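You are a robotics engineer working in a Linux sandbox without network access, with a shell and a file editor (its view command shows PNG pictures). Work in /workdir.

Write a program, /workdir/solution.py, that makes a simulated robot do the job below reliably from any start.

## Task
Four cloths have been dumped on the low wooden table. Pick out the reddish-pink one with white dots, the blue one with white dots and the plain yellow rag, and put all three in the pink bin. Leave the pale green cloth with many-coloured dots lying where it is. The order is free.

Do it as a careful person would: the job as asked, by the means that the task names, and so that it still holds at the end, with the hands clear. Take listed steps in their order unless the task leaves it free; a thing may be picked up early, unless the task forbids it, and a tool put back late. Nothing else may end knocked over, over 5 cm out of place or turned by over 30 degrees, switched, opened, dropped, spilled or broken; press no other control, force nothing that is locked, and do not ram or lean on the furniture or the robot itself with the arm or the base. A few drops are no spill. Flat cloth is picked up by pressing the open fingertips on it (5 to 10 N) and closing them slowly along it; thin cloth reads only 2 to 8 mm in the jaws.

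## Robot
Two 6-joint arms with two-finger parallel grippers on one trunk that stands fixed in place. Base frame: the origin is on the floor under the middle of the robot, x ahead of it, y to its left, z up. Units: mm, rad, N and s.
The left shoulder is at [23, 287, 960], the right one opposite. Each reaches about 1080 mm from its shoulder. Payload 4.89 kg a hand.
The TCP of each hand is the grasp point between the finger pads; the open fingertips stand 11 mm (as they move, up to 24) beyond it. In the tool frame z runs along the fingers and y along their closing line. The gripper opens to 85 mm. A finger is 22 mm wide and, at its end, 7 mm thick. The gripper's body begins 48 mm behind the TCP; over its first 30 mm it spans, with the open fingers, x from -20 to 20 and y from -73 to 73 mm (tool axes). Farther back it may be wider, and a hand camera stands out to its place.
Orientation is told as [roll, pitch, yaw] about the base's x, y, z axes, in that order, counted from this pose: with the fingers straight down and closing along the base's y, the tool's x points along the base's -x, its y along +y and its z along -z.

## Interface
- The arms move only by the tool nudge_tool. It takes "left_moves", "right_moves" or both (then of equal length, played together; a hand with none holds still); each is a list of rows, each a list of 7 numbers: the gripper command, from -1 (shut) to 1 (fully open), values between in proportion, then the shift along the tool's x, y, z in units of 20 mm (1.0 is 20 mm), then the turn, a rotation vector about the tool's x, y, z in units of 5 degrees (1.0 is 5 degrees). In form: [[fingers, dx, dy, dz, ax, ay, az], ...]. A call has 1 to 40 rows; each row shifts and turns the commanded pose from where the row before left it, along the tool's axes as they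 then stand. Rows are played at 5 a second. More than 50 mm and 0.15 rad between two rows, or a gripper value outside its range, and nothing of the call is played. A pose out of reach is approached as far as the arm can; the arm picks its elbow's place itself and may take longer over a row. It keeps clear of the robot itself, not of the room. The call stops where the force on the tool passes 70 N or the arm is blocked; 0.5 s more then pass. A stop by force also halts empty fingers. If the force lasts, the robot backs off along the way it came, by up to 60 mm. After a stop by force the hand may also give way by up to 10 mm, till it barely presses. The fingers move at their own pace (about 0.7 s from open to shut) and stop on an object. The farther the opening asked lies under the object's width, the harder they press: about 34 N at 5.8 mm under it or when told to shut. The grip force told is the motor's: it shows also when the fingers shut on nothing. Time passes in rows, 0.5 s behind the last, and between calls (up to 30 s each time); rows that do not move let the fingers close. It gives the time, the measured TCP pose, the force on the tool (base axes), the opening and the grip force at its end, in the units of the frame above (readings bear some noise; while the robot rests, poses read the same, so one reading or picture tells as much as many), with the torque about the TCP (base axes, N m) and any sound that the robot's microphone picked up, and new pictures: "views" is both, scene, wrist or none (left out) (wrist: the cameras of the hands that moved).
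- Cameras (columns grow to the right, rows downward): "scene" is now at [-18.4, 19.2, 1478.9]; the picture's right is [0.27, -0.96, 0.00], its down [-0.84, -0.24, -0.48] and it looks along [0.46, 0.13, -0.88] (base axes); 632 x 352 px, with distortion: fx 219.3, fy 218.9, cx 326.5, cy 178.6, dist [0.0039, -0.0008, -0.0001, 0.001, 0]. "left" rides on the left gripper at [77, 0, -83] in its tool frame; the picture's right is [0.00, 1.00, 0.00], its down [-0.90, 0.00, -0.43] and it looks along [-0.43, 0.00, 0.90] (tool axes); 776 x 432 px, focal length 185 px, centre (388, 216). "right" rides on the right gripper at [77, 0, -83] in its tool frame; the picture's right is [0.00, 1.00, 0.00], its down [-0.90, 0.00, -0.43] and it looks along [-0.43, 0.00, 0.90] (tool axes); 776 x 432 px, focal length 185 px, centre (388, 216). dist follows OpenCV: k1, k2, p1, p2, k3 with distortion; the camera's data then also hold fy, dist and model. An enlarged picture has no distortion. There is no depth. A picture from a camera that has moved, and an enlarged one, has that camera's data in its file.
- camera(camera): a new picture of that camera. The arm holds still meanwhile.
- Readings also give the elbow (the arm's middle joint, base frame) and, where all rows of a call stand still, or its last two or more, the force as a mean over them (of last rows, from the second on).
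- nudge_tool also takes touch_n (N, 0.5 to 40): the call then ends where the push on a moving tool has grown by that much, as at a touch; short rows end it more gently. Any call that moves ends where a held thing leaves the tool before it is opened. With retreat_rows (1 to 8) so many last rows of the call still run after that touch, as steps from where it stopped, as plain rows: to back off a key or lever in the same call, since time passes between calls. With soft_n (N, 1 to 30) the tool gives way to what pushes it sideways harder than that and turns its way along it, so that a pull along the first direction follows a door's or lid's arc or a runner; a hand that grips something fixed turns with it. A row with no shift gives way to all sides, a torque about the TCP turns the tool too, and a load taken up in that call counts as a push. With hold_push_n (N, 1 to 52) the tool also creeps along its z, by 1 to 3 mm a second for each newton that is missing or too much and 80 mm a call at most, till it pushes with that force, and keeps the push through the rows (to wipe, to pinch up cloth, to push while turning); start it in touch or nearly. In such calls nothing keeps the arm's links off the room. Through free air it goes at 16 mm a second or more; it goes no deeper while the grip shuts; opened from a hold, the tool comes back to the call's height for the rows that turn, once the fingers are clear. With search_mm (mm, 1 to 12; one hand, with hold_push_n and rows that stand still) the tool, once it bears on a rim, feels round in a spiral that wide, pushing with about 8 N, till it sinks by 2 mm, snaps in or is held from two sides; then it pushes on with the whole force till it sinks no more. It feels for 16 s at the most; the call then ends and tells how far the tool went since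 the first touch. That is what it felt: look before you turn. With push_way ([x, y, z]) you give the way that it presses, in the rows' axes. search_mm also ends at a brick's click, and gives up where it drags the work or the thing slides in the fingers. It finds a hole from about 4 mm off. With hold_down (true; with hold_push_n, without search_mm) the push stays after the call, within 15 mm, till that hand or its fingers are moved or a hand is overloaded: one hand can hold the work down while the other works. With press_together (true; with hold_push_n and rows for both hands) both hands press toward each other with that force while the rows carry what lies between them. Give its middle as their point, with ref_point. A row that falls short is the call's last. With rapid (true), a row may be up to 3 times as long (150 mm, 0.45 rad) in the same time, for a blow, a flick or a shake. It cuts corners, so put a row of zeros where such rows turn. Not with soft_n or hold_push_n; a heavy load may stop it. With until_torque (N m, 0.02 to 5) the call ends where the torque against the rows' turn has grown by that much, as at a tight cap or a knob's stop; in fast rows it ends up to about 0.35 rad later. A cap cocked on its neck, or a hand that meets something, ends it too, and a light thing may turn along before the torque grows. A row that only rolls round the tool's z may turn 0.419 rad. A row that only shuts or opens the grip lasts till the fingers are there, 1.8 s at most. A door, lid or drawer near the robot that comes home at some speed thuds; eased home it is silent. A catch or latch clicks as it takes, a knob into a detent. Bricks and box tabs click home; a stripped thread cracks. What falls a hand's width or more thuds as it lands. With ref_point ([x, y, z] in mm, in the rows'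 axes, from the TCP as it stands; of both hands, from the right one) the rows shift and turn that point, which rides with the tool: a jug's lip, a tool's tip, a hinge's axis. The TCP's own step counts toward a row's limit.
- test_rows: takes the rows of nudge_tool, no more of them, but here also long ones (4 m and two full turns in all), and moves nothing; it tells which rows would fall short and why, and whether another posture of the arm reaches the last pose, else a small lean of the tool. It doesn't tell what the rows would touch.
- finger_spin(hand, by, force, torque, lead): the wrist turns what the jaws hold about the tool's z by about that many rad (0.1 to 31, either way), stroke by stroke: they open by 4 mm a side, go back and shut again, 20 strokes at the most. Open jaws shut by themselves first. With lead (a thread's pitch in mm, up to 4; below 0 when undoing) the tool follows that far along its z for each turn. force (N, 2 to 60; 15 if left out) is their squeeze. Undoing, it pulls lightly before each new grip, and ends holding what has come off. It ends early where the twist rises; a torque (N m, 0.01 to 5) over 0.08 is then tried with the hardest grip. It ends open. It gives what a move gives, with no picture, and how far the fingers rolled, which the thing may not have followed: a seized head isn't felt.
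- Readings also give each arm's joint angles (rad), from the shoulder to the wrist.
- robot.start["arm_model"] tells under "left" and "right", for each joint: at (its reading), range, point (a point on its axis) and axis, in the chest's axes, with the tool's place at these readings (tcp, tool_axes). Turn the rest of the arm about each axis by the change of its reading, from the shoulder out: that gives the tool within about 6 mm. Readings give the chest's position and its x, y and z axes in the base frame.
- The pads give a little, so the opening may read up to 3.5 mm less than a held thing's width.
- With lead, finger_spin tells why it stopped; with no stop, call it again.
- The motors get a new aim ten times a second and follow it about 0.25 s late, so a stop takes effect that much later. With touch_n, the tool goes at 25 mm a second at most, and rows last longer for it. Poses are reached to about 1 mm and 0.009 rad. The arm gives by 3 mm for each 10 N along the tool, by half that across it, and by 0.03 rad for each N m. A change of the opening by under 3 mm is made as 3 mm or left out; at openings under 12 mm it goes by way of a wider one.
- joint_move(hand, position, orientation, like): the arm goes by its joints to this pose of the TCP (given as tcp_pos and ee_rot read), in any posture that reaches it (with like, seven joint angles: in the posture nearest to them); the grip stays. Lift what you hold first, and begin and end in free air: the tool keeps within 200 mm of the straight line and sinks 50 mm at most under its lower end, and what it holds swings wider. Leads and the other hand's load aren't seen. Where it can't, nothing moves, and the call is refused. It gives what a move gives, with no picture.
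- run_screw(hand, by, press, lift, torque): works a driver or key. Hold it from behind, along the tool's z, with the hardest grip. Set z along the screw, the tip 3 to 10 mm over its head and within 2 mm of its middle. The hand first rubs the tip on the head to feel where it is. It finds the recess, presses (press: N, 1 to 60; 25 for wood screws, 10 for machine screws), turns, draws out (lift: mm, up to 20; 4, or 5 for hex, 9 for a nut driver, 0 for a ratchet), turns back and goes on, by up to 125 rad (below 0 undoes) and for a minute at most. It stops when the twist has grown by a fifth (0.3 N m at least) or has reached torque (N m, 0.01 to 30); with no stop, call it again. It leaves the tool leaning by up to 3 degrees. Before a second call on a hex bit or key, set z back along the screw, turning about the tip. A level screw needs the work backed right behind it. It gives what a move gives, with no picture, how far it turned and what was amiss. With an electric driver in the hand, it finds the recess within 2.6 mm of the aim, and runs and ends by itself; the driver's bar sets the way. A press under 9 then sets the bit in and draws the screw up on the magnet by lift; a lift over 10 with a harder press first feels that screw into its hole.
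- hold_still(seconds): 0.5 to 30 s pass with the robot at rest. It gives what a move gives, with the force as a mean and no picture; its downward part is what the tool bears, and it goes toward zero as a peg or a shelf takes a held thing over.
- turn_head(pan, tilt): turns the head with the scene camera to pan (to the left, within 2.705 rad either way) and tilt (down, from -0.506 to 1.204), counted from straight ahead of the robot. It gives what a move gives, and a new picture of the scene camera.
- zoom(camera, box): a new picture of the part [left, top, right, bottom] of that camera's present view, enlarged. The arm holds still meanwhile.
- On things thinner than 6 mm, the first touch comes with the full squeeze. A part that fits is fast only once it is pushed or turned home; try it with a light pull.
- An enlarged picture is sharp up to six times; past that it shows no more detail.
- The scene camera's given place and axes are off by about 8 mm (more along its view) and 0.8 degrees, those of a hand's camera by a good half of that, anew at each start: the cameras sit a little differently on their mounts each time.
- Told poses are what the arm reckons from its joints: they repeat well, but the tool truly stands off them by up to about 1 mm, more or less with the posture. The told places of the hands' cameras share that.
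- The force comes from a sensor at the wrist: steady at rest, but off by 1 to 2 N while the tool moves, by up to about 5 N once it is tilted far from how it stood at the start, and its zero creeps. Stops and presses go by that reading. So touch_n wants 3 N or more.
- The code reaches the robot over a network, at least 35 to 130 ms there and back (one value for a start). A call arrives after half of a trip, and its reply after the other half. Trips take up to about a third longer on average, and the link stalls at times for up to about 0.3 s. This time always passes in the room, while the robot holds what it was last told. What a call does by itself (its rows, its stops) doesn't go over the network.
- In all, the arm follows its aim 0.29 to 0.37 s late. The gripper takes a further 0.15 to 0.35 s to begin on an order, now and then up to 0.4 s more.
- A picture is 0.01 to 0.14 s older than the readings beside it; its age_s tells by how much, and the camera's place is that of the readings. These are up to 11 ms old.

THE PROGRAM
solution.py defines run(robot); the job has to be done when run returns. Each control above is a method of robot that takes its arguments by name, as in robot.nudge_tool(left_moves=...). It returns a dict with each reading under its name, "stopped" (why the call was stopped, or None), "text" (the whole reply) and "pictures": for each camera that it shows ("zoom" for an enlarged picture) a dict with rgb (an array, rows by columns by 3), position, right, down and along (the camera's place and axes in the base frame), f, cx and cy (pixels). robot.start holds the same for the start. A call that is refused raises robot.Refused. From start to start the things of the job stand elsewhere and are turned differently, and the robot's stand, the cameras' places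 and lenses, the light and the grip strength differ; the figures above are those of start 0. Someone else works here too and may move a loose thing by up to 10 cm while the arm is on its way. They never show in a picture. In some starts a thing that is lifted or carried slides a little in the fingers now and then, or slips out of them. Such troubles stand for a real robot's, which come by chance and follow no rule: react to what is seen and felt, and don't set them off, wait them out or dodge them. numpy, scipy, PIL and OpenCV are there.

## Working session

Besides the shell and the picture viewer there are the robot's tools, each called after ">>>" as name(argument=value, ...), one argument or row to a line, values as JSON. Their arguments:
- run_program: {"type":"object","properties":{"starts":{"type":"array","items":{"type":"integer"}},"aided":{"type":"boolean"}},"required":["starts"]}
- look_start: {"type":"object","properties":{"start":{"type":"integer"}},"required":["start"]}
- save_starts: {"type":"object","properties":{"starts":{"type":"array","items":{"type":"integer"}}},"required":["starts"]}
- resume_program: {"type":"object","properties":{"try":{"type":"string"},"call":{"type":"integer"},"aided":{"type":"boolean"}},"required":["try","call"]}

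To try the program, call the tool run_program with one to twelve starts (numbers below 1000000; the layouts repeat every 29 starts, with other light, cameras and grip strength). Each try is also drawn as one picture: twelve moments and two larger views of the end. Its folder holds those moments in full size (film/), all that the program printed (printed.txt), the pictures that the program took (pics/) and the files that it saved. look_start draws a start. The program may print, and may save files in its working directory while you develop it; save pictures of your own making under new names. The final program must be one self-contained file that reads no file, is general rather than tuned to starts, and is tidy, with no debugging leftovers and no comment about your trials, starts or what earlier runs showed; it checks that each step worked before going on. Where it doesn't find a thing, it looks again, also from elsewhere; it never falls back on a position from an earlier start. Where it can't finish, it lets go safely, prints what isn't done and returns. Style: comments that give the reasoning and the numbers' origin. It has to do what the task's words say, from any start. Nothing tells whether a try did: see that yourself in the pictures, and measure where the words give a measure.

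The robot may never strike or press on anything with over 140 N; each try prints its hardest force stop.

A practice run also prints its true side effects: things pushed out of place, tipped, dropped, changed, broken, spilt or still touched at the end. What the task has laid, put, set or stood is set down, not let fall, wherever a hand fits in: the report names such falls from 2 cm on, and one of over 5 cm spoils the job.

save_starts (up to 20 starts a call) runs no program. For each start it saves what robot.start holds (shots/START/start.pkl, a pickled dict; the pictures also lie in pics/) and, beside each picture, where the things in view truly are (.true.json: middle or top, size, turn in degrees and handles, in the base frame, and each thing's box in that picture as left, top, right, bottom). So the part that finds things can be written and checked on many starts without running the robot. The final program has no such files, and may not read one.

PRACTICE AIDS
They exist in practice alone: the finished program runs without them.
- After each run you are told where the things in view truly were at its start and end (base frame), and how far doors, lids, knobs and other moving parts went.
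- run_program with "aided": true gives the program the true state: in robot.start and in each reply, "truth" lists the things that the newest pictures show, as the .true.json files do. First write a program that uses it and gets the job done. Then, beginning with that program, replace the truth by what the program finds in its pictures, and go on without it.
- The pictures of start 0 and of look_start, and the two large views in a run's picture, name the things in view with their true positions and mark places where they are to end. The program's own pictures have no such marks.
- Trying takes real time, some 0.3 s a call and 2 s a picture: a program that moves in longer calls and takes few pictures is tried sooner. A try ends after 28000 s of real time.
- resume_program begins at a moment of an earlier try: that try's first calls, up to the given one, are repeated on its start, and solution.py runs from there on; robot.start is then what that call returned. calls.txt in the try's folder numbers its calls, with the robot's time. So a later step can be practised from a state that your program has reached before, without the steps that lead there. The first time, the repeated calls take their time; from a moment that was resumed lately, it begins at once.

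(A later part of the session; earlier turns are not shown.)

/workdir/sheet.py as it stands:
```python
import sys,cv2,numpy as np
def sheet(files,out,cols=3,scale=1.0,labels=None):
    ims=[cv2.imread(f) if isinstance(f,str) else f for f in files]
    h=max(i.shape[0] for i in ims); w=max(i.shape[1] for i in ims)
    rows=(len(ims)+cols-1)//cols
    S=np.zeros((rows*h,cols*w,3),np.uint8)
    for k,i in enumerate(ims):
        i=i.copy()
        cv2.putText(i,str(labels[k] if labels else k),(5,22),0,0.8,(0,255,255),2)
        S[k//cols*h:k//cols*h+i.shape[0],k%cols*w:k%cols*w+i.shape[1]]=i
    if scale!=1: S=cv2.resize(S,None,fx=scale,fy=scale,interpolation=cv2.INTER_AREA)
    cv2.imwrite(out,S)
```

>>> run_program(
  starts=[1,2,3,4,5,6,7,9,10,11,12,13],
  aided=true,
)

```text
start 1: the program ran to its end; ended at 101 s after 82 calls; force stops 0; side effects: none; picture: runs/012_start1/film.png
truly, at the start (base frame, mm): cotton square middle [670.0, 400.0, 458.0], its own corners [[679.0, 292.0, 456.0], [684.0, 297.0, 458.0], [680.0, 299.0, 459.0], [675.0, 299.0, 462.0]], 27% lying open; keep bin middle [696.0, 2.0, 505.0], turned 120.0 degrees; cotton square middle [774.0, 360.0, 471.0], its own corners [[674.0, 460.0, 461.0], [674.0, 264.0, 456.0], [867.0, 340.0, 456.0], [842.0, 465.0, 456.0]], 42% lying open; cleaning rag middle [719.0, 402.0, 491.0], its own corners [[644.0, 476.0, 468.0], [668.0, 340.0, 460.0], [783.0, 340.0, 491.0], [783.0, 482.0, 457.0]], 46% lying open; painting cloth middle [718.0, 478.0, 458.0], its own corners [[833.0, 588.0, 456.0], [615.0, 593.0, 456.0], [608.0, 374.0, 462.0], [825.0, 368.0, 456.0]], 100% lying open; framed picture middle [1031.0, 435.0, 872.0], turned -90.0 degrees
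truly, at the end (base frame, mm): cotton square middle [665.0, -16.0, 475.0], its own corners [[734.0, 9.0, 491.0], [731.0, 7.0, 490.0], [732.0, 6.0, 488.0], [735.0, 3.0, 486.0]], 14% lying open; keep bin middle [696.0, 2.0, 505.0], turned 120.0 degrees; cotton square middle [672.0, 16.0, 480.0], its own corners [[569.0, -51.0, 463.0], [776.0, 8.0, 465.0], [759.0, 50.0, 459.0], [693.0, 8.0, 459.0]], 22% lying open; cleaning rag middle [669.0, -16.0, 507.0], its own corners [[705.0, 6.0, 497.0], [750.0, -29.0, 473.0], [704.0, 51.0, 497.0], [585.0, 22.0, 484.0]], 34% lying open; painting cloth middle [629.0, -35.0, 469.0], its own corners [[632.0, -52.0, 459.0], [625.0, -84.0, 459.0], [716.0, -22.0, 465.0], [678.0, 44.0, 480.0]], 30% lying open
SAB ('slip', 'yellow', 3, 0.5)
DROP at [731.3 372.1 717.9]
Trying again: the jaws are empty.
Done: the three cloths are in the bin.

start 2: the program ran to its end; ended at 186 s after 149 calls; force stops 0; side effects: none; picture: runs/012_start2/film.png
truly, at the start (base frame, mm): cotton square middle [720.0, 400.0, 458.0], its own corners [[729.0, 292.0, 456.0], [734.0, 297.0, 458.0], [730.0, 299.0, 459.0], [725.0, 299.0, 462.0]], 27% lying open; keep bin middle [842.0, 87.0, 505.0], turned -155.0 degrees; cotton square middle [824.0, 360.0, 471.0], its own corners [[724.0, 460.0, 461.0], [724.0, 264.0, 456.0], [917.0, 340.0, 456.0], [892.0, 465.0, 456.0]], 42% lying open; cleaning rag middle [769.0, 402.0, 491.0], its own corners [[694.0, 476.0, 468.0], [718.0, 340.0, 460.0], [833.0, 340.0, 491.0], [833.0, 482.0, 457.0]], 46% lying open; painting cloth middle [768.0, 478.0, 458.0], its own corners [[883.0, 588.0, 456.0], [665.0, 593.0, 456.0], [658.0, 374.0, 462.0], [875.0, 368.0, 456.0]], 100% lying open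; framed picture middle [1081.0, 435.0, 872.0], turned -90.0 degrees
truly, at the end (base frame, mm): cotton square middle [860.0, 53.0, 491.0], its own corners [[755.0, 95.0, 483.0], [831.0, 93.0, 511.0], [814.0, 102.0, 512.0], [810.0, 101.0, 512.0]], 24% lying open; keep bin middle [842.0, 87.0, 505.0], turned -155.0 degrees; cotton square middle [839.0, 80.0, 479.0], its own corners [[824.0, 152.0, 473.0], [848.0, 102.0, 465.0], [942.0, 100.0, 461.0], [869.0, 122.0, 465.0]], 20% lying open; cleaning rag middle [837.0, 109.0, 466.0], its own corners [[789.0, 122.0, 459.0], [789.0, 65.0, 459.0], [852.0, 22.0, 459.0], [860.0, 119.0, 459.0]], 31% lying open; framed picture middle [1081.0, 435.0, 872.0], turned -90.0 degrees
SAB ('slip', 'blue', 2, 1.0)
DROP at [860.3 327.7 641.2]
Trying again: the jaws are empty.
Done: the three cloths are in the bin.

start 3: the program ran to its end; ended at 246 s after 209 calls; force stops 0; side effects: none; picture: runs/012_start3/film.png
truly, at the start (base frame, mm): cotton square middle [720.0, 350.0, 458.0], its own corners [[729.0, 242.0, 456.0], [734.0, 247.0, 458.0], [730.0, 249.0, 459.0], [725.0, 249.0, 462.0]], 27% lying open; keep bin middle [764.0, 5.0, 505.0], turned -23.0 degrees; cotton square middle [824.0, 310.0, 471.0], its own corners [[724.0, 410.0, 461.0], [724.0, 214.0, 456.0], [917.0, 290.0, 456.0], [892.0, 415.0, 456.0]], 42% lying open; cleaning rag middle [769.0, 352.0, 491.0], its own corners [[694.0, 426.0, 468.0], [718.0, 290.0, 460.0], [833.0, 290.0, 491.0], [833.0, 432.0, 457.0]], 46% lying open; painting cloth middle [768.0, 428.0, 458.0], its own corners [[883.0, 538.0, 456.0], [665.0, 543.0, 456.0], [658.0, 324.0, 462.0], [875.0, 318.0, 456.0]], 100% lying open
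truly, at the end (base frame, mm): cotton square middle [755.0, -32.0, 479.0], its own corners [[863.0, -8.0, 459.0], [780.0, 33.0, 485.0], [773.0, 37.0, 481.0], [773.0, 28.0, 481.0]], 24% lying open; keep bin middle [764.0, 5.0, 505.0], turned -23.0 degrees; cotton square middle [785.0, 42.0, 492.0], its own corners [[736.0, 49.0, 459.0], [781.0, 20.0, 479.0], [739.0, 15.0, 486.0], [842.0, 3.0, 459.0]], 21% lying open
SAB ('rim', 'blue', 0)
DROP at [809.9 135.  832.4]
Trying again: dropped.
Trying again: the blue cloth has been moved.
Trying again: the blue cloth has been moved.
Trying again: the blue cloth has been moved.
Done: the three cloths are in the bin.

start 4: the program ran to its end; ended at 188 s after 146 calls; force stops 0; side effects: none; picture: runs/012_start4/film.png
truly, at the start (base frame, mm): cotton square middle [670.0, 400.0, 458.0], its own corners [[679.0, 292.0, 456.0], [684.0, 297.0, 458.0], [680.0, 299.0, 459.0], [675.0, 299.0, 462.0]], 27% lying open; keep bin middle [695.0, 27.0, 505.0], turned -88.0 degrees; cotton square middle [774.0, 360.0, 471.0], its own corners [[674.0, 460.0, 461.0], [674.0, 264.0, 456.0], [867.0, 340.0, 456.0], [842.0, 465.0, 456.0]], 42% lying open; cleaning rag middle [719.0, 402.0, 491.0], its own corners [[644.0, 476.0, 468.0], [668.0, 340.0, 460.0], [783.0, 340.0, 491.0], [783.0, 482.0, 457.0]], 46% lying open; framed picture middle [1031.0, 435.0, 872.0], turned -90.0 degrees; painting cloth middle [718.0, 478.0, 458.0], its own corners [[833.0, 588.0, 456.0], [615.0, 593.0, 456.0], [608.0, 374.0, 462.0], [825.0, 368.0, 456.0]], 100% lying open
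truly, at the end (base frame, mm): cotton square middle [685.0, 19.0, 506.0], its own corners [[661.0, -15.0, 477.0], [759.0, 12.0, 482.0], [766.0, 19.0, 482.0], [777.0, 10.0, 493.0]], 16% lying open; keep bin middle [695.0, 27.0, 505.0], turned -88.0 degrees; cotton square middle [713.0, 27.0, 477.0], its own corners [[705.0, 66.0, 460.0], [637.0, 66.0, 475.0], [725.0, -39.0, 462.0], [777.0, 3.0, 459.0]], 21% lying open; cleaning rag middle [668.0, 21.0, 465.0], its own corners [[636.0, -5.0, 459.0], [700.0, -22.0, 459.0], [736.0, -18.0, 459.0], [671.0, 49.0, 459.0]], 30% lying open
SAB ('slip', 'red', 2, 1.0)
DROP at [663.8 335.2 642.7]
Trying again: the jaws are empty.
Done: the three cloths are in the bin.

start 5: the program ran to its end; ended at 220 s after 175 calls; force stops 0; side effects: none; picture: runs/012_start5/film.png
truly, at the start (base frame, mm): cotton square middle [670.0, 450.0, 458.0], its own corners [[679.0, 342.0, 456.0], [684.0, 347.0, 458.0], [680.0, 349.0, 459.0], [675.0, 349.0, 462.0]], 27% lying open; keep bin middle [796.0, -67.0, 505.0], turned -89.0 degrees; cotton square middle [774.0, 410.0, 471.0], its own corners [[673.0, 511.0, 461.0], [674.0, 314.0, 456.0], [867.0, 391.0, 456.0], [842.0, 515.0, 456.0]], 42% lying open; cleaning rag middle [719.0, 452.0, 491.0], its own corners [[644.0, 526.0, 468.0], [668.0, 391.0, 460.0], [783.0, 390.0, 491.0], [783.0, 532.0, 457.0]], 46% lying open; framed picture middle [1031.0, 485.0, 872.0], turned -90.0 degrees; painting cloth middle [718.0, 528.0, 458.0], its own corners [[832.0, 638.0, 456.0], [615.0, 643.0, 456.0], [608.0, 425.0, 462.0], [824.0, 419.0, 456.0]], 100% lying open
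truly, at the end (base frame, mm): cotton square middle [841.0, -67.0, 499.0], its own corners [[847.0, -70.0, 466.0], [908.0, -74.0, 459.0], [768.0, -47.0, 509.0], [753.0, -61.0, 529.0]], 16% lying open; keep bin middle [796.0, -67.0, 505.0], turned -89.0 degrees; cotton square middle [777.0, -62.0, 484.0], its own corners [[728.0, -56.0, 459.0], [808.0, -96.0, 467.0], [823.0, -7.0, 459.0], [778.0, -61.0, 465.0]], 19% lying open; cleaning rag middle [778.0, -57.0, 464.0], its own corners [[809.0, -116.0, 459.0], [706.0, -116.0, 461.0], [866.0, -73.0, 459.0], [785.0, 7.0, 460.0]], 33% lying open
SAB ('rim', 'red', 0)
DROP at [766.5  28.8 919.9]
Trying again: dropped.
Trying again: the red cloth has been moved.
Done: the three cloths are in the bin.

start 6: the program ran to its end; ended at 307 s after 240 calls; force stops 0; side effects: none; picture: runs/012_start6/film.png
truly, at the start (base frame, mm): cotton square middle [720.0, 450.0, 458.0], its own corners [[729.0, 342.0, 456.0], [734.0, 347.0, 458.0], [730.0, 349.0, 459.0], [725.0, 349.0, 462.0]], 27% lying open; keep bin middle [720.0, -83.0, 505.0], turned -96.0 degrees; cotton square middle [824.0, 410.0, 471.0], its own corners [[724.0, 510.0, 461.0], [724.0, 314.0, 456.0], [917.0, 390.0, 456.0], [892.0, 515.0, 456.0]], 42% lying open; cleaning rag middle [769.0, 452.0, 491.0], its own corners [[694.0, 526.0, 468.0], [718.0, 390.0, 460.0], [833.0, 390.0, 491.0], [833.0, 532.0, 457.0]], 46% lying open
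truly, at the end (base frame, mm): cotton square middle [698.0, -113.0, 478.0], its own corners [[621.0, -36.0, 479.0], [653.0, -146.0, 460.0], [643.0, -163.0, 461.0], [620.0, -115.0, 495.0]], 21% lying open; keep bin middle [720.0, -83.0, 505.0], turned -96.0 degrees; cotton square middle [685.0, -61.0, 477.0], its own corners [[721.0, -30.0, 460.0], [622.0, -108.0, 461.0], [737.0, -47.0, 464.0], [735.0, -38.0, 469.0]], 16% lying open; cleaning rag middle [734.0, -68.0, 502.0], its own corners [[692.0, -115.0, 485.0], [738.0, -111.0, 507.0], [728.0, -24.0, 472.0], [781.0, -77.0, 461.0]], 22% lying open
SAB ('rim', 'yellow', 0)
DROP at [731.3  14.6 745. ]
Trying again: dropped.
Trying again: the yellow cloth has been moved.
Trying again: the yellow cloth has been moved.
Trying again: the yellow cloth has been moved.
Done: the three cloths are in the bin.

start 7: the program ran to its end; ended at 86 s after 73 calls; force stops 0; side effects: none; picture: runs/012_start7/film.png
truly, at the start (base frame, mm): cotton square middle [670.0, 400.0, 458.0], its own corners [[679.0, 292.0, 456.0], [684.0, 297.0, 458.0], [680.0, 299.0, 459.0], [675.0, 299.0, 462.0]], 27% lying open; keep bin middle [673.0, -11.0, 505.0], turned 91.0 degrees; cotton square middle [774.0, 360.0, 471.0], its own corners [[674.0, 460.0, 461.0], [674.0, 264.0, 456.0], [867.0, 340.0, 456.0], [842.0, 465.0, 456.0]], 42% lying open; cleaning rag middle [719.0, 402.0, 491.0], its own corners [[644.0, 476.0, 468.0], [668.0, 340.0, 460.0], [783.0, 340.0, 491.0], [783.0, 482.0, 457.0]], 46% lying open; painting cloth middle [718.0, 478.0, 458.0], its own corners [[833.0, 588.0, 456.0], [615.0, 593.0, 456.0], [608.0, 374.0, 462.0], [825.0, 368.0, 456.0]], 100% lying open
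truly, at the end (base frame, mm): cotton square middle [648.0, -3.0, 471.0], its own corners [[727.0, -17.0, 477.0], [721.0, -14.0, 481.0], [720.0, -20.0, 478.0], [719.0, -24.0, 478.0]], 13% lying open; keep bin middle [673.0, -11.0, 505.0], turned 91.0 degrees; cotton square middle [676.0, 15.0, 481.0], its own corners [[573.0, -35.0, 463.0], [701.0, -80.0, 459.0], [746.0, 86.0, 459.0], [612.0, 48.0, 459.0]], 24% lying open; cleaning rag middle [638.0, -9.0, 496.0], its own corners [[617.0, -70.0, 459.0], [682.0, -46.0, 474.0], [682.0, 19.0, 478.0], [639.0, 64.0, 463.0]], 40% lying open
SAB ('shift', 'yellow', 'descend', (0, 70))
SHIFT [ 0. 70.  0.]
Trying again: the yellow cloth has been moved.
Done: the three cloths are in the bin.

start 9: the program ran to its end; ended at 214 s after 157 calls; force stops 0; side effects: none; picture: runs/012_start9/film.png
truly, at the start (base frame, mm): cotton square middle [670.0, 400.0, 458.0], its own corners [[679.0, 292.0, 456.0], [684.0, 297.0, 458.0], [680.0, 299.0, 459.0], [675.0, 299.0, 462.0]], 27% lying open; keep bin middle [803.0, -67.0, 505.0], turned -172.0 degrees; cotton square middle [774.0, 360.0, 471.0], its own corners [[674.0, 460.0, 461.0], [674.0, 264.0, 456.0], [867.0, 340.0, 456.0], [842.0, 465.0, 456.0]], 42% lying open; cleaning rag middle [719.0, 402.0, 491.0], its own corners [[644.0, 476.0, 468.0], [668.0, 340.0, 460.0], [783.0, 340.0, 491.0], [783.0, 482.0, 457.0]], 46% lying open
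truly, at the end (base frame, mm): cotton square middle [803.0, -84.0, 487.0], its own corners [[729.0, -8.0, 459.0], [800.0, -94.0, 473.0], [771.0, -63.0, 468.0], [794.0, -23.0, 521.0]], 22% lying open; keep bin middle [803.0, -67.0, 505.0], turned -172.0 degrees; cotton square middle [849.0, -97.0, 478.0], its own corners [[841.0, -54.0, 464.0], [796.0, -105.0, 461.0], [906.0, -109.0, 461.0], [869.0, -90.0, 461.0]], 24% lying open; cleaning rag middle [821.0, -39.0, 466.0], its own corners [[765.0, 7.0, 460.0], [744.0, -50.0, 460.0], [785.0, -120.0, 460.0], [828.0, -40.0, 460.0]], 35% lying open
SAB ('shift', 'blue', 'put2', (60, -50))
SHIFT [ 60. -50.   0.]
Trying again: the hand did not arrive.
Trying again: the hand did not arrive.
Trying again: the hand did not arrive.
Trying again: the hand did not arrive.
Trying again: the hand did not arrive.
Trying again: the hand did not arrive.
Trying again: the hand did not arrive.
Trying again: the hand did not arrive.
Trying again: the hand did not arrive.
Trying again: the hand did not arrive.
Trying again: the hand did not arrive.
Stopped: the hand did not arrive.
Not done: not seen to be in the bin: blue, red

start 10: the program ran to its end; ended at 165 s after 139 calls; force stops 0; side effects: none; picture: runs/012_start10/film.png
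truly, at the start (base frame, mm): cotton square middle [670.0, 400.0, 458.0], its own corners [[679.0, 292.0, 456.0], [684.0, 297.0, 458.0], [680.0, 299.0, 459.0], [675.0, 299.0, 462.0]], 27% lying open; keep bin middle [757.0, -52.0, 505.0], turned 129.0 degrees; cotton square middle [774.0, 360.0, 471.0], its own corners [[674.0, 460.0, 461.0], [674.0, 264.0, 456.0], [867.0, 340.0, 456.0], [842.0, 465.0, 456.0]], 42% lying open; cleaning rag middle [719.0, 402.0, 491.0], its own corners [[644.0, 476.0, 468.0], [668.0, 340.0, 460.0], [783.0, 340.0, 491.0], [783.0, 482.0, 457.0]], 46% lying open; framed picture middle [1031.0, 435.0, 872.0], turned -90.0 degrees; painting cloth middle [718.0, 478.0, 458.0], its own corners [[833.0, 588.0, 456.0], [615.0, 593.0, 456.0], [608.0, 374.0, 462.0], [825.0, 368.0, 456.0]], 100% lying open
truly, at the end (base frame, mm): cotton square middle [785.0, -35.0, 486.0], its own corners [[752.0, -144.0, 505.0], [760.0, -77.0, 507.0], [750.0, -79.0, 515.0], [745.0, -79.0, 528.0]], 22% lying open; keep bin middle [759.0, -56.0, 505.0], turned 130.0 degrees; cotton square middle [743.0, -84.0, 480.0], its own corners [[734.0, -129.0, 459.0], [799.0, -80.0, 460.0], [782.0, -25.0, 459.0], [747.0, -80.0, 471.0]], 22% lying open; cleaning rag middle [740.0, -74.0, 466.0], its own corners [[759.0, -100.0, 459.0], [782.0, -90.0, 459.0], [818.0, -37.0, 459.0], [686.0, -25.0, 463.0]], 29% lying open
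SAB ('shift', 'yellow', 'put3', (0, -80))
SHIFT [  0. -80.   0.]
Done: the three cloths are in the bin.

start 11: the program ran to its end; ended at 183 s after 150 calls; force stops 0; side effects: none; picture: runs/012_start11/film.png
truly, at the start (base frame, mm): cotton square middle [670.0, 400.0, 458.0], its own corners [[679.0, 292.0, 456.0], [684.0, 297.0, 458.0], [680.0, 299.0, 459.0], [675.0, 299.0, 461.0]], 27% lying open; keep bin middle [828.0, 134.0, 505.0], turned -173.0 degrees; cotton square middle [774.0, 360.0, 471.0], its own corners [[674.0, 460.0, 461.0], [674.0, 264.0, 456.0], [861.0, 340.0, 456.0], [842.0, 465.0, 456.0]], 41% lying open; cleaning rag middle [720.0, 404.0, 490.0], its own corners [[641.0, 472.0, 465.0], [669.0, 341.0, 460.0], [781.0, 339.0, 489.0], [783.0, 481.0, 457.0]], 44% lying open
truly, at the end (base frame, mm): cotton square middle [834.0, 160.0, 498.0], its own corners [[798.0, 107.0, 502.0], [891.0, 145.0, 467.0], [814.0, 96.0, 510.0], [808.0, 106.0, 512.0]], 21% lying open; keep bin middle [828.0, 134.0, 505.0], turned -173.0 degrees; cotton square middle [816.0, 137.0, 479.0], its own corners [[780.0, 125.0, 459.0], [811.0, 83.0, 470.0], [885.0, 111.0, 459.0], [840.0, 184.0, 465.0]], 23% lying open; cleaning rag middle [822.0, 115.0, 466.0], its own corners [[859.0, 156.0, 459.0], [797.0, 223.0, 459.0], [764.0, 86.0, 459.0], [877.0, 88.0, 461.0]], 38% lying open; framed picture middle [1031.0, 435.0, 872.0], turned -90.0 degrees
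SAB ('shift', 'red', 'descend', (0, 40))
SHIFT [ 0. 40.  0.]
Trying again: the red cloth has been moved.
Done: the three cloths are in the bin.

start 12: the program ran to its end; ended at 163 s after 135 calls; force stops 0; side effects: none; picture: runs/012_start12/film.png
truly, at the start (base frame, mm): cotton square middle [670.0, 450.0, 458.0], its own corners [[679.0, 342.0, 456.0], [684.0, 347.0, 458.0], [680.0, 349.0, 459.0], [675.0, 349.0, 462.0]], 27% lying open; keep bin middle [681.0, 141.0, 505.0], turned -123.0 degrees; cotton square middle [774.0, 410.0, 471.0], its own corners [[674.0, 510.0, 461.0], [674.0, 314.0, 456.0], [867.0, 390.0, 456.0], [842.0, 515.0, 456.0]], 42% lying open; cleaning rag middle [719.0, 452.0, 491.0], its own corners [[644.0, 526.0, 468.0], [668.0, 390.0, 460.0], [783.0, 390.0, 491.0], [783.0, 532.0, 457.0]], 46% lying open; painting cloth middle [718.0, 528.0, 458.0], its own corners [[833.0, 638.0, 456.0], [615.0, 643.0, 456.0], [608.0, 424.0, 462.0], [825.0, 418.0, 456.0]], 100% lying open; framed picture middle [1031.0, 485.0, 872.0], turned -90.0 degrees
truly, at the end (base frame, mm): cotton square middle [647.0, 148.0, 494.0], its own corners [[697.0, 191.0, 496.0], [615.0, 143.0, 467.0], [669.0, 107.0, 489.0], [678.0, 114.0, 517.0]], 20% lying open; keep bin middle [681.0, 141.0, 505.0], turned -123.0 degrees; cotton square middle [705.0, 134.0, 479.0], its own corners [[703.0, 164.0, 460.0], [662.0, 187.0, 462.0], [652.0, 110.0, 487.0], [703.0, 96.0, 460.0]], 22% lying open
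SAB ('slip', 'red', 1, 1.0)
DROP at [705.3 386.  547.9]
Done: the three cloths are in the bin.

start 13: the program ran to its end; ended at 279 s after 227 calls; force stops 0; side effects: none; picture: runs/012_start13/film.png
truly, at the start (base frame, mm): cotton square middle [670.0, 400.0, 458.0], its own corners [[679.0, 292.0, 456.0], [684.0, 297.0, 457.0], [680.0, 299.0, 459.0], [675.0, 299.0, 462.0]], 27% lying open; keep bin middle [769.0, 165.0, 505.0], turned -96.0 degrees; cotton square middle [774.0, 360.0, 471.0], its own corners [[674.0, 460.0, 461.0], [676.0, 278.0, 456.0], [867.0, 340.0, 456.0], [842.0, 465.0, 456.0]], 41% lying open; cleaning rag middle [719.0, 404.0, 490.0], its own corners [[646.0, 478.0, 464.0], [669.0, 340.0, 460.0], [780.0, 334.0, 487.0], [780.0, 483.0, 457.0]], 45% lying open; painting cloth middle [718.0, 478.0, 458.0], its own corners [[833.0, 588.0, 456.0], [615.0, 593.0, 456.0], [608.0, 374.0, 462.0], [825.0, 369.0, 456.0]], 100% lying open; framed picture middle [1031.0, 435.0, 872.0], turned -90.0 degrees
truly, at the end (base frame, mm): cotton square middle [693.0, 325.0, 476.0], its own corners [[732.0, 273.0, 522.0], [732.0, 279.0, 526.0], [722.0, 284.0, 517.0], [715.0, 283.0, 521.0]], 15% lying open; keep bin middle [769.0, 165.0, 505.0], turned -96.0 degrees; cotton square middle [758.0, 152.0, 489.0], its own corners [[729.0, 73.0, 459.0], [819.0, 124.0, 464.0], [787.0, 197.0, 463.0], [708.0, 204.0, 475.0]], 22% lying open; cleaning rag middle [739.0, 170.0, 466.0], its own corners [[683.0, 154.0, 459.0], [762.0, 123.0, 459.0], [824.0, 129.0, 459.0], [783.0, 213.0, 459.0]], 31% lying open; framed picture middle [1031.0, 435.0, 872.0], turned -90.0 degrees; painting cloth middle [718.0, 476.0, 456.0],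 its own corners [[831.0, 588.0, 456.0], [613.0, 591.0, 456.0], [609.0, 372.0, 457.0], [827.0, 368.0, 456.0]], 100% lying open
SAB ('rim', 'red', 25)
DROP at [697.  294.8 744.5]
Trying again: dropped.
Trying again: the bin has been moved.
Trying again: the bin has been moved.
Trying again: the bin has been moved.
Trying again: the bin has been moved.
Trying again: the bin has been moved.
Trying again: the bin has been moved.
Trying again: the bin has been moved.
Trying again: the bin has been moved.
Trying again: the bin has been moved.
Not done: not seen to be in the bin: red
```

```bash
cd /workdir; for s in 1 7; do echo "== $s"; grep -v "bin moved\|put (\|carry" runs/012_start$s/log.txt | cut -c1-150; done; echo == 9; grep -v "found" runs/012_start9/log.txt | cut -c1-170 | sed -n '28,46p'; echo == 13; tail -12 runs/012_start13/log.txt | cut -c1-150; python3 - <<'E'
from sheet import sheet
import glob
f=[sorted(glob.glob(f'runs/012_start{s}/plan*'))[k] for s,k in ((1,1),(7,1),(3,2),(6,1),(5,3),(13,3))]
sheet(f,'v/a.jpg',2,0.85)
E
```

```text
== 1
SAB ('slip', 'yellow', 3, 0.5)
   found {'yellow': ([723.84, 401.68]), 'blue': ([796.91, 334.55]), 'red': ([620.67, 363.02])}
pinch yellow [732. 374.] -30 60.0 51.55 0 table 454.4 back 970 green [716. 481.] bin [688.  -6.] 119
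   agree 0.97
   agree 0.88
   shut (27.3, [731.4, 372.9, 530.6], 'F', -0.2, 'w', 1.9, 31.3, '', [])
   green bare 0.0
DROP at [731.3 372.1 717.9]
Trying again: the jaws are empty.
   found {'yellow': ([718.87, 360.76]), 'blue': ([787.75, 355.65]), 'red': ([594.41, 388.14])}
pinch yellow [715. 341.] -90 82.0 None 3 table 454.4 back 970 green [716. 482.] bin [691.  -4.] 119
   agree 0.96
   touch h 5.01
   agree 0.54
   shut (63.1, [718.2, 339.8, 484.2], 'F', 8.0, 'w', 9.3, 30.6, '', [])
   green bare 88.0
   hang (set(), (70.09985828878365), (290.09985828878365))
   hang ({'blue', 'red', 'yellow'}, (114.09985828878365), (380.09985828878365))
   hang ({'blue', 'red', 'yellow'}, (161.69985828878367), (425.6998582887837))
   down (87.0, [690.2, -3.6, 509.3], 'F', 0.9, 'w', 8.7, 28.7, '', [])
Done: the three cloths are in the bin.
== 7
SAB ('shift', 'yellow', 'descend', (0, 70))
   found {'yellow': ([725.96, 404.69]), 'blue': ([797.22, 337.06]), 'red': ([625.12, 365.86])}
pinch yellow [734. 381.] -30 60.0 43.0 0 table 456.4 back 967 green [719. 482.] bin [672.  -5.] 91
   agree 0.97
SHIFT [ 0. 70.  0.]
   agree 0.2
Trying again: the yellow cloth has been moved.
   found {'yellow': ([727.66, 331.96]), 'blue': ([799.81, 266.18]), 'red': ([625.06, 296.19])}
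pinch yellow [732. 272.] -90 82.0 None 2 table 456.4 back 967 green [719. 411.] bin [672. -75.] 91
   agree 0.91
   touch h 5.78
   agree 0.69
   shut (53.1, [734.7, 271.6, 486.8], 'F', 6.2, 'w', 7.9, 28.2, '', [])
   green bare 44.0
   hang (set(), (71.97741260200667), (289.97741260200667))
   hang ({'blue', 'yellow', 'red'}, (192.27741260200673), (378.27741260200673))
   down (73.7, [673.4, -75.2, 511.0], 'F', 2.2, 'w', 7.3, 25.9, '', [])
Done: the three cloths are in the bin.
== 9
   carry (83.6, [814.8, 326.1, 833.7], 'F', -1.1, 'w', 4.3, 8.3, '', [])
   hang ({'blue'}, (156.00721717283324), (378.00721717283324))
   put (([803.27, -69.38, 520.35]), ([ 0.07, -0.07, -1.43]), ([805.34, -70.74]), (0.14285714285714285))
   carry (87.9, [801.7, -69.5, 833.9], 'F', -0.9, 'w', 4.3, 8.0, '', [])
   bin moved 5.91
SHIFT [ 60. -50.   0.]
Trying again: the hand did not arrive.
pinch red [629. 357.] 45 68.0 None 31 table 455.7 back 967 green [658. 527.] bin [747. -21.] 8
   agree 0.93
   touch h 3.24
   agree 0.93
   shut (122.3, [609.8, 378.7, 483.3], 'F', 7.3, 'w', 7.2, 21.5, '', [])
   carry (124.4, [607.6, 379.0, 550.1], 'F', -0.8, 'w', 7.2, 21.2, '', [])
   green bare 4.0
   carry (126.9, [610.1, 378.7, 643.6], 'F', -1.3, 'w', 7.2, 21.8, '', [])
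   carry (128.7, [609.9, 379.0, 745.2], 'F', -1.1, 'w', 7.2, 21.2, '', [])
   hang (set(), (71.50721717283324), (289.50721717283324))
   carry (130.6, [609.4, 379.1, 834.3], 'F', -1.3, 'w', 7.2, 21.8, '', [])
   hang (set(), (70.60721717283315), (378.60721717283315))
== 13
pinch red [719. 306.] 90 60.0 8.0 0 table 454.6 back 965 green [717. 481.] bin [730. 206.] 173
Trying again: the bin has been moved.
   found {'red': ([703.53, 332.59])}
pinch red [720. 305.] 75 60.0 8.0 0 table 454.6 back 965 green [717. 481.] bin [730. 207.] -6
Trying again: the bin has been moved.
   found {'red': ([703.2 , 332.58])}
pinch red [719. 305.] 75 60.0 8.0 0 table 454.6 back 965 green [717. 481.] bin [729. 206.] -6
Trying again: the bin has been moved.
   found {'red': ([703.89, 332.94])}
pinch red [720. 305.] 75 60.0 8.0 0 table 454.6 back 965 green [717. 482.] bin [730. 206.] 173
Trying again: the bin has been moved.
Not done: not seen to be in the bin: red
```

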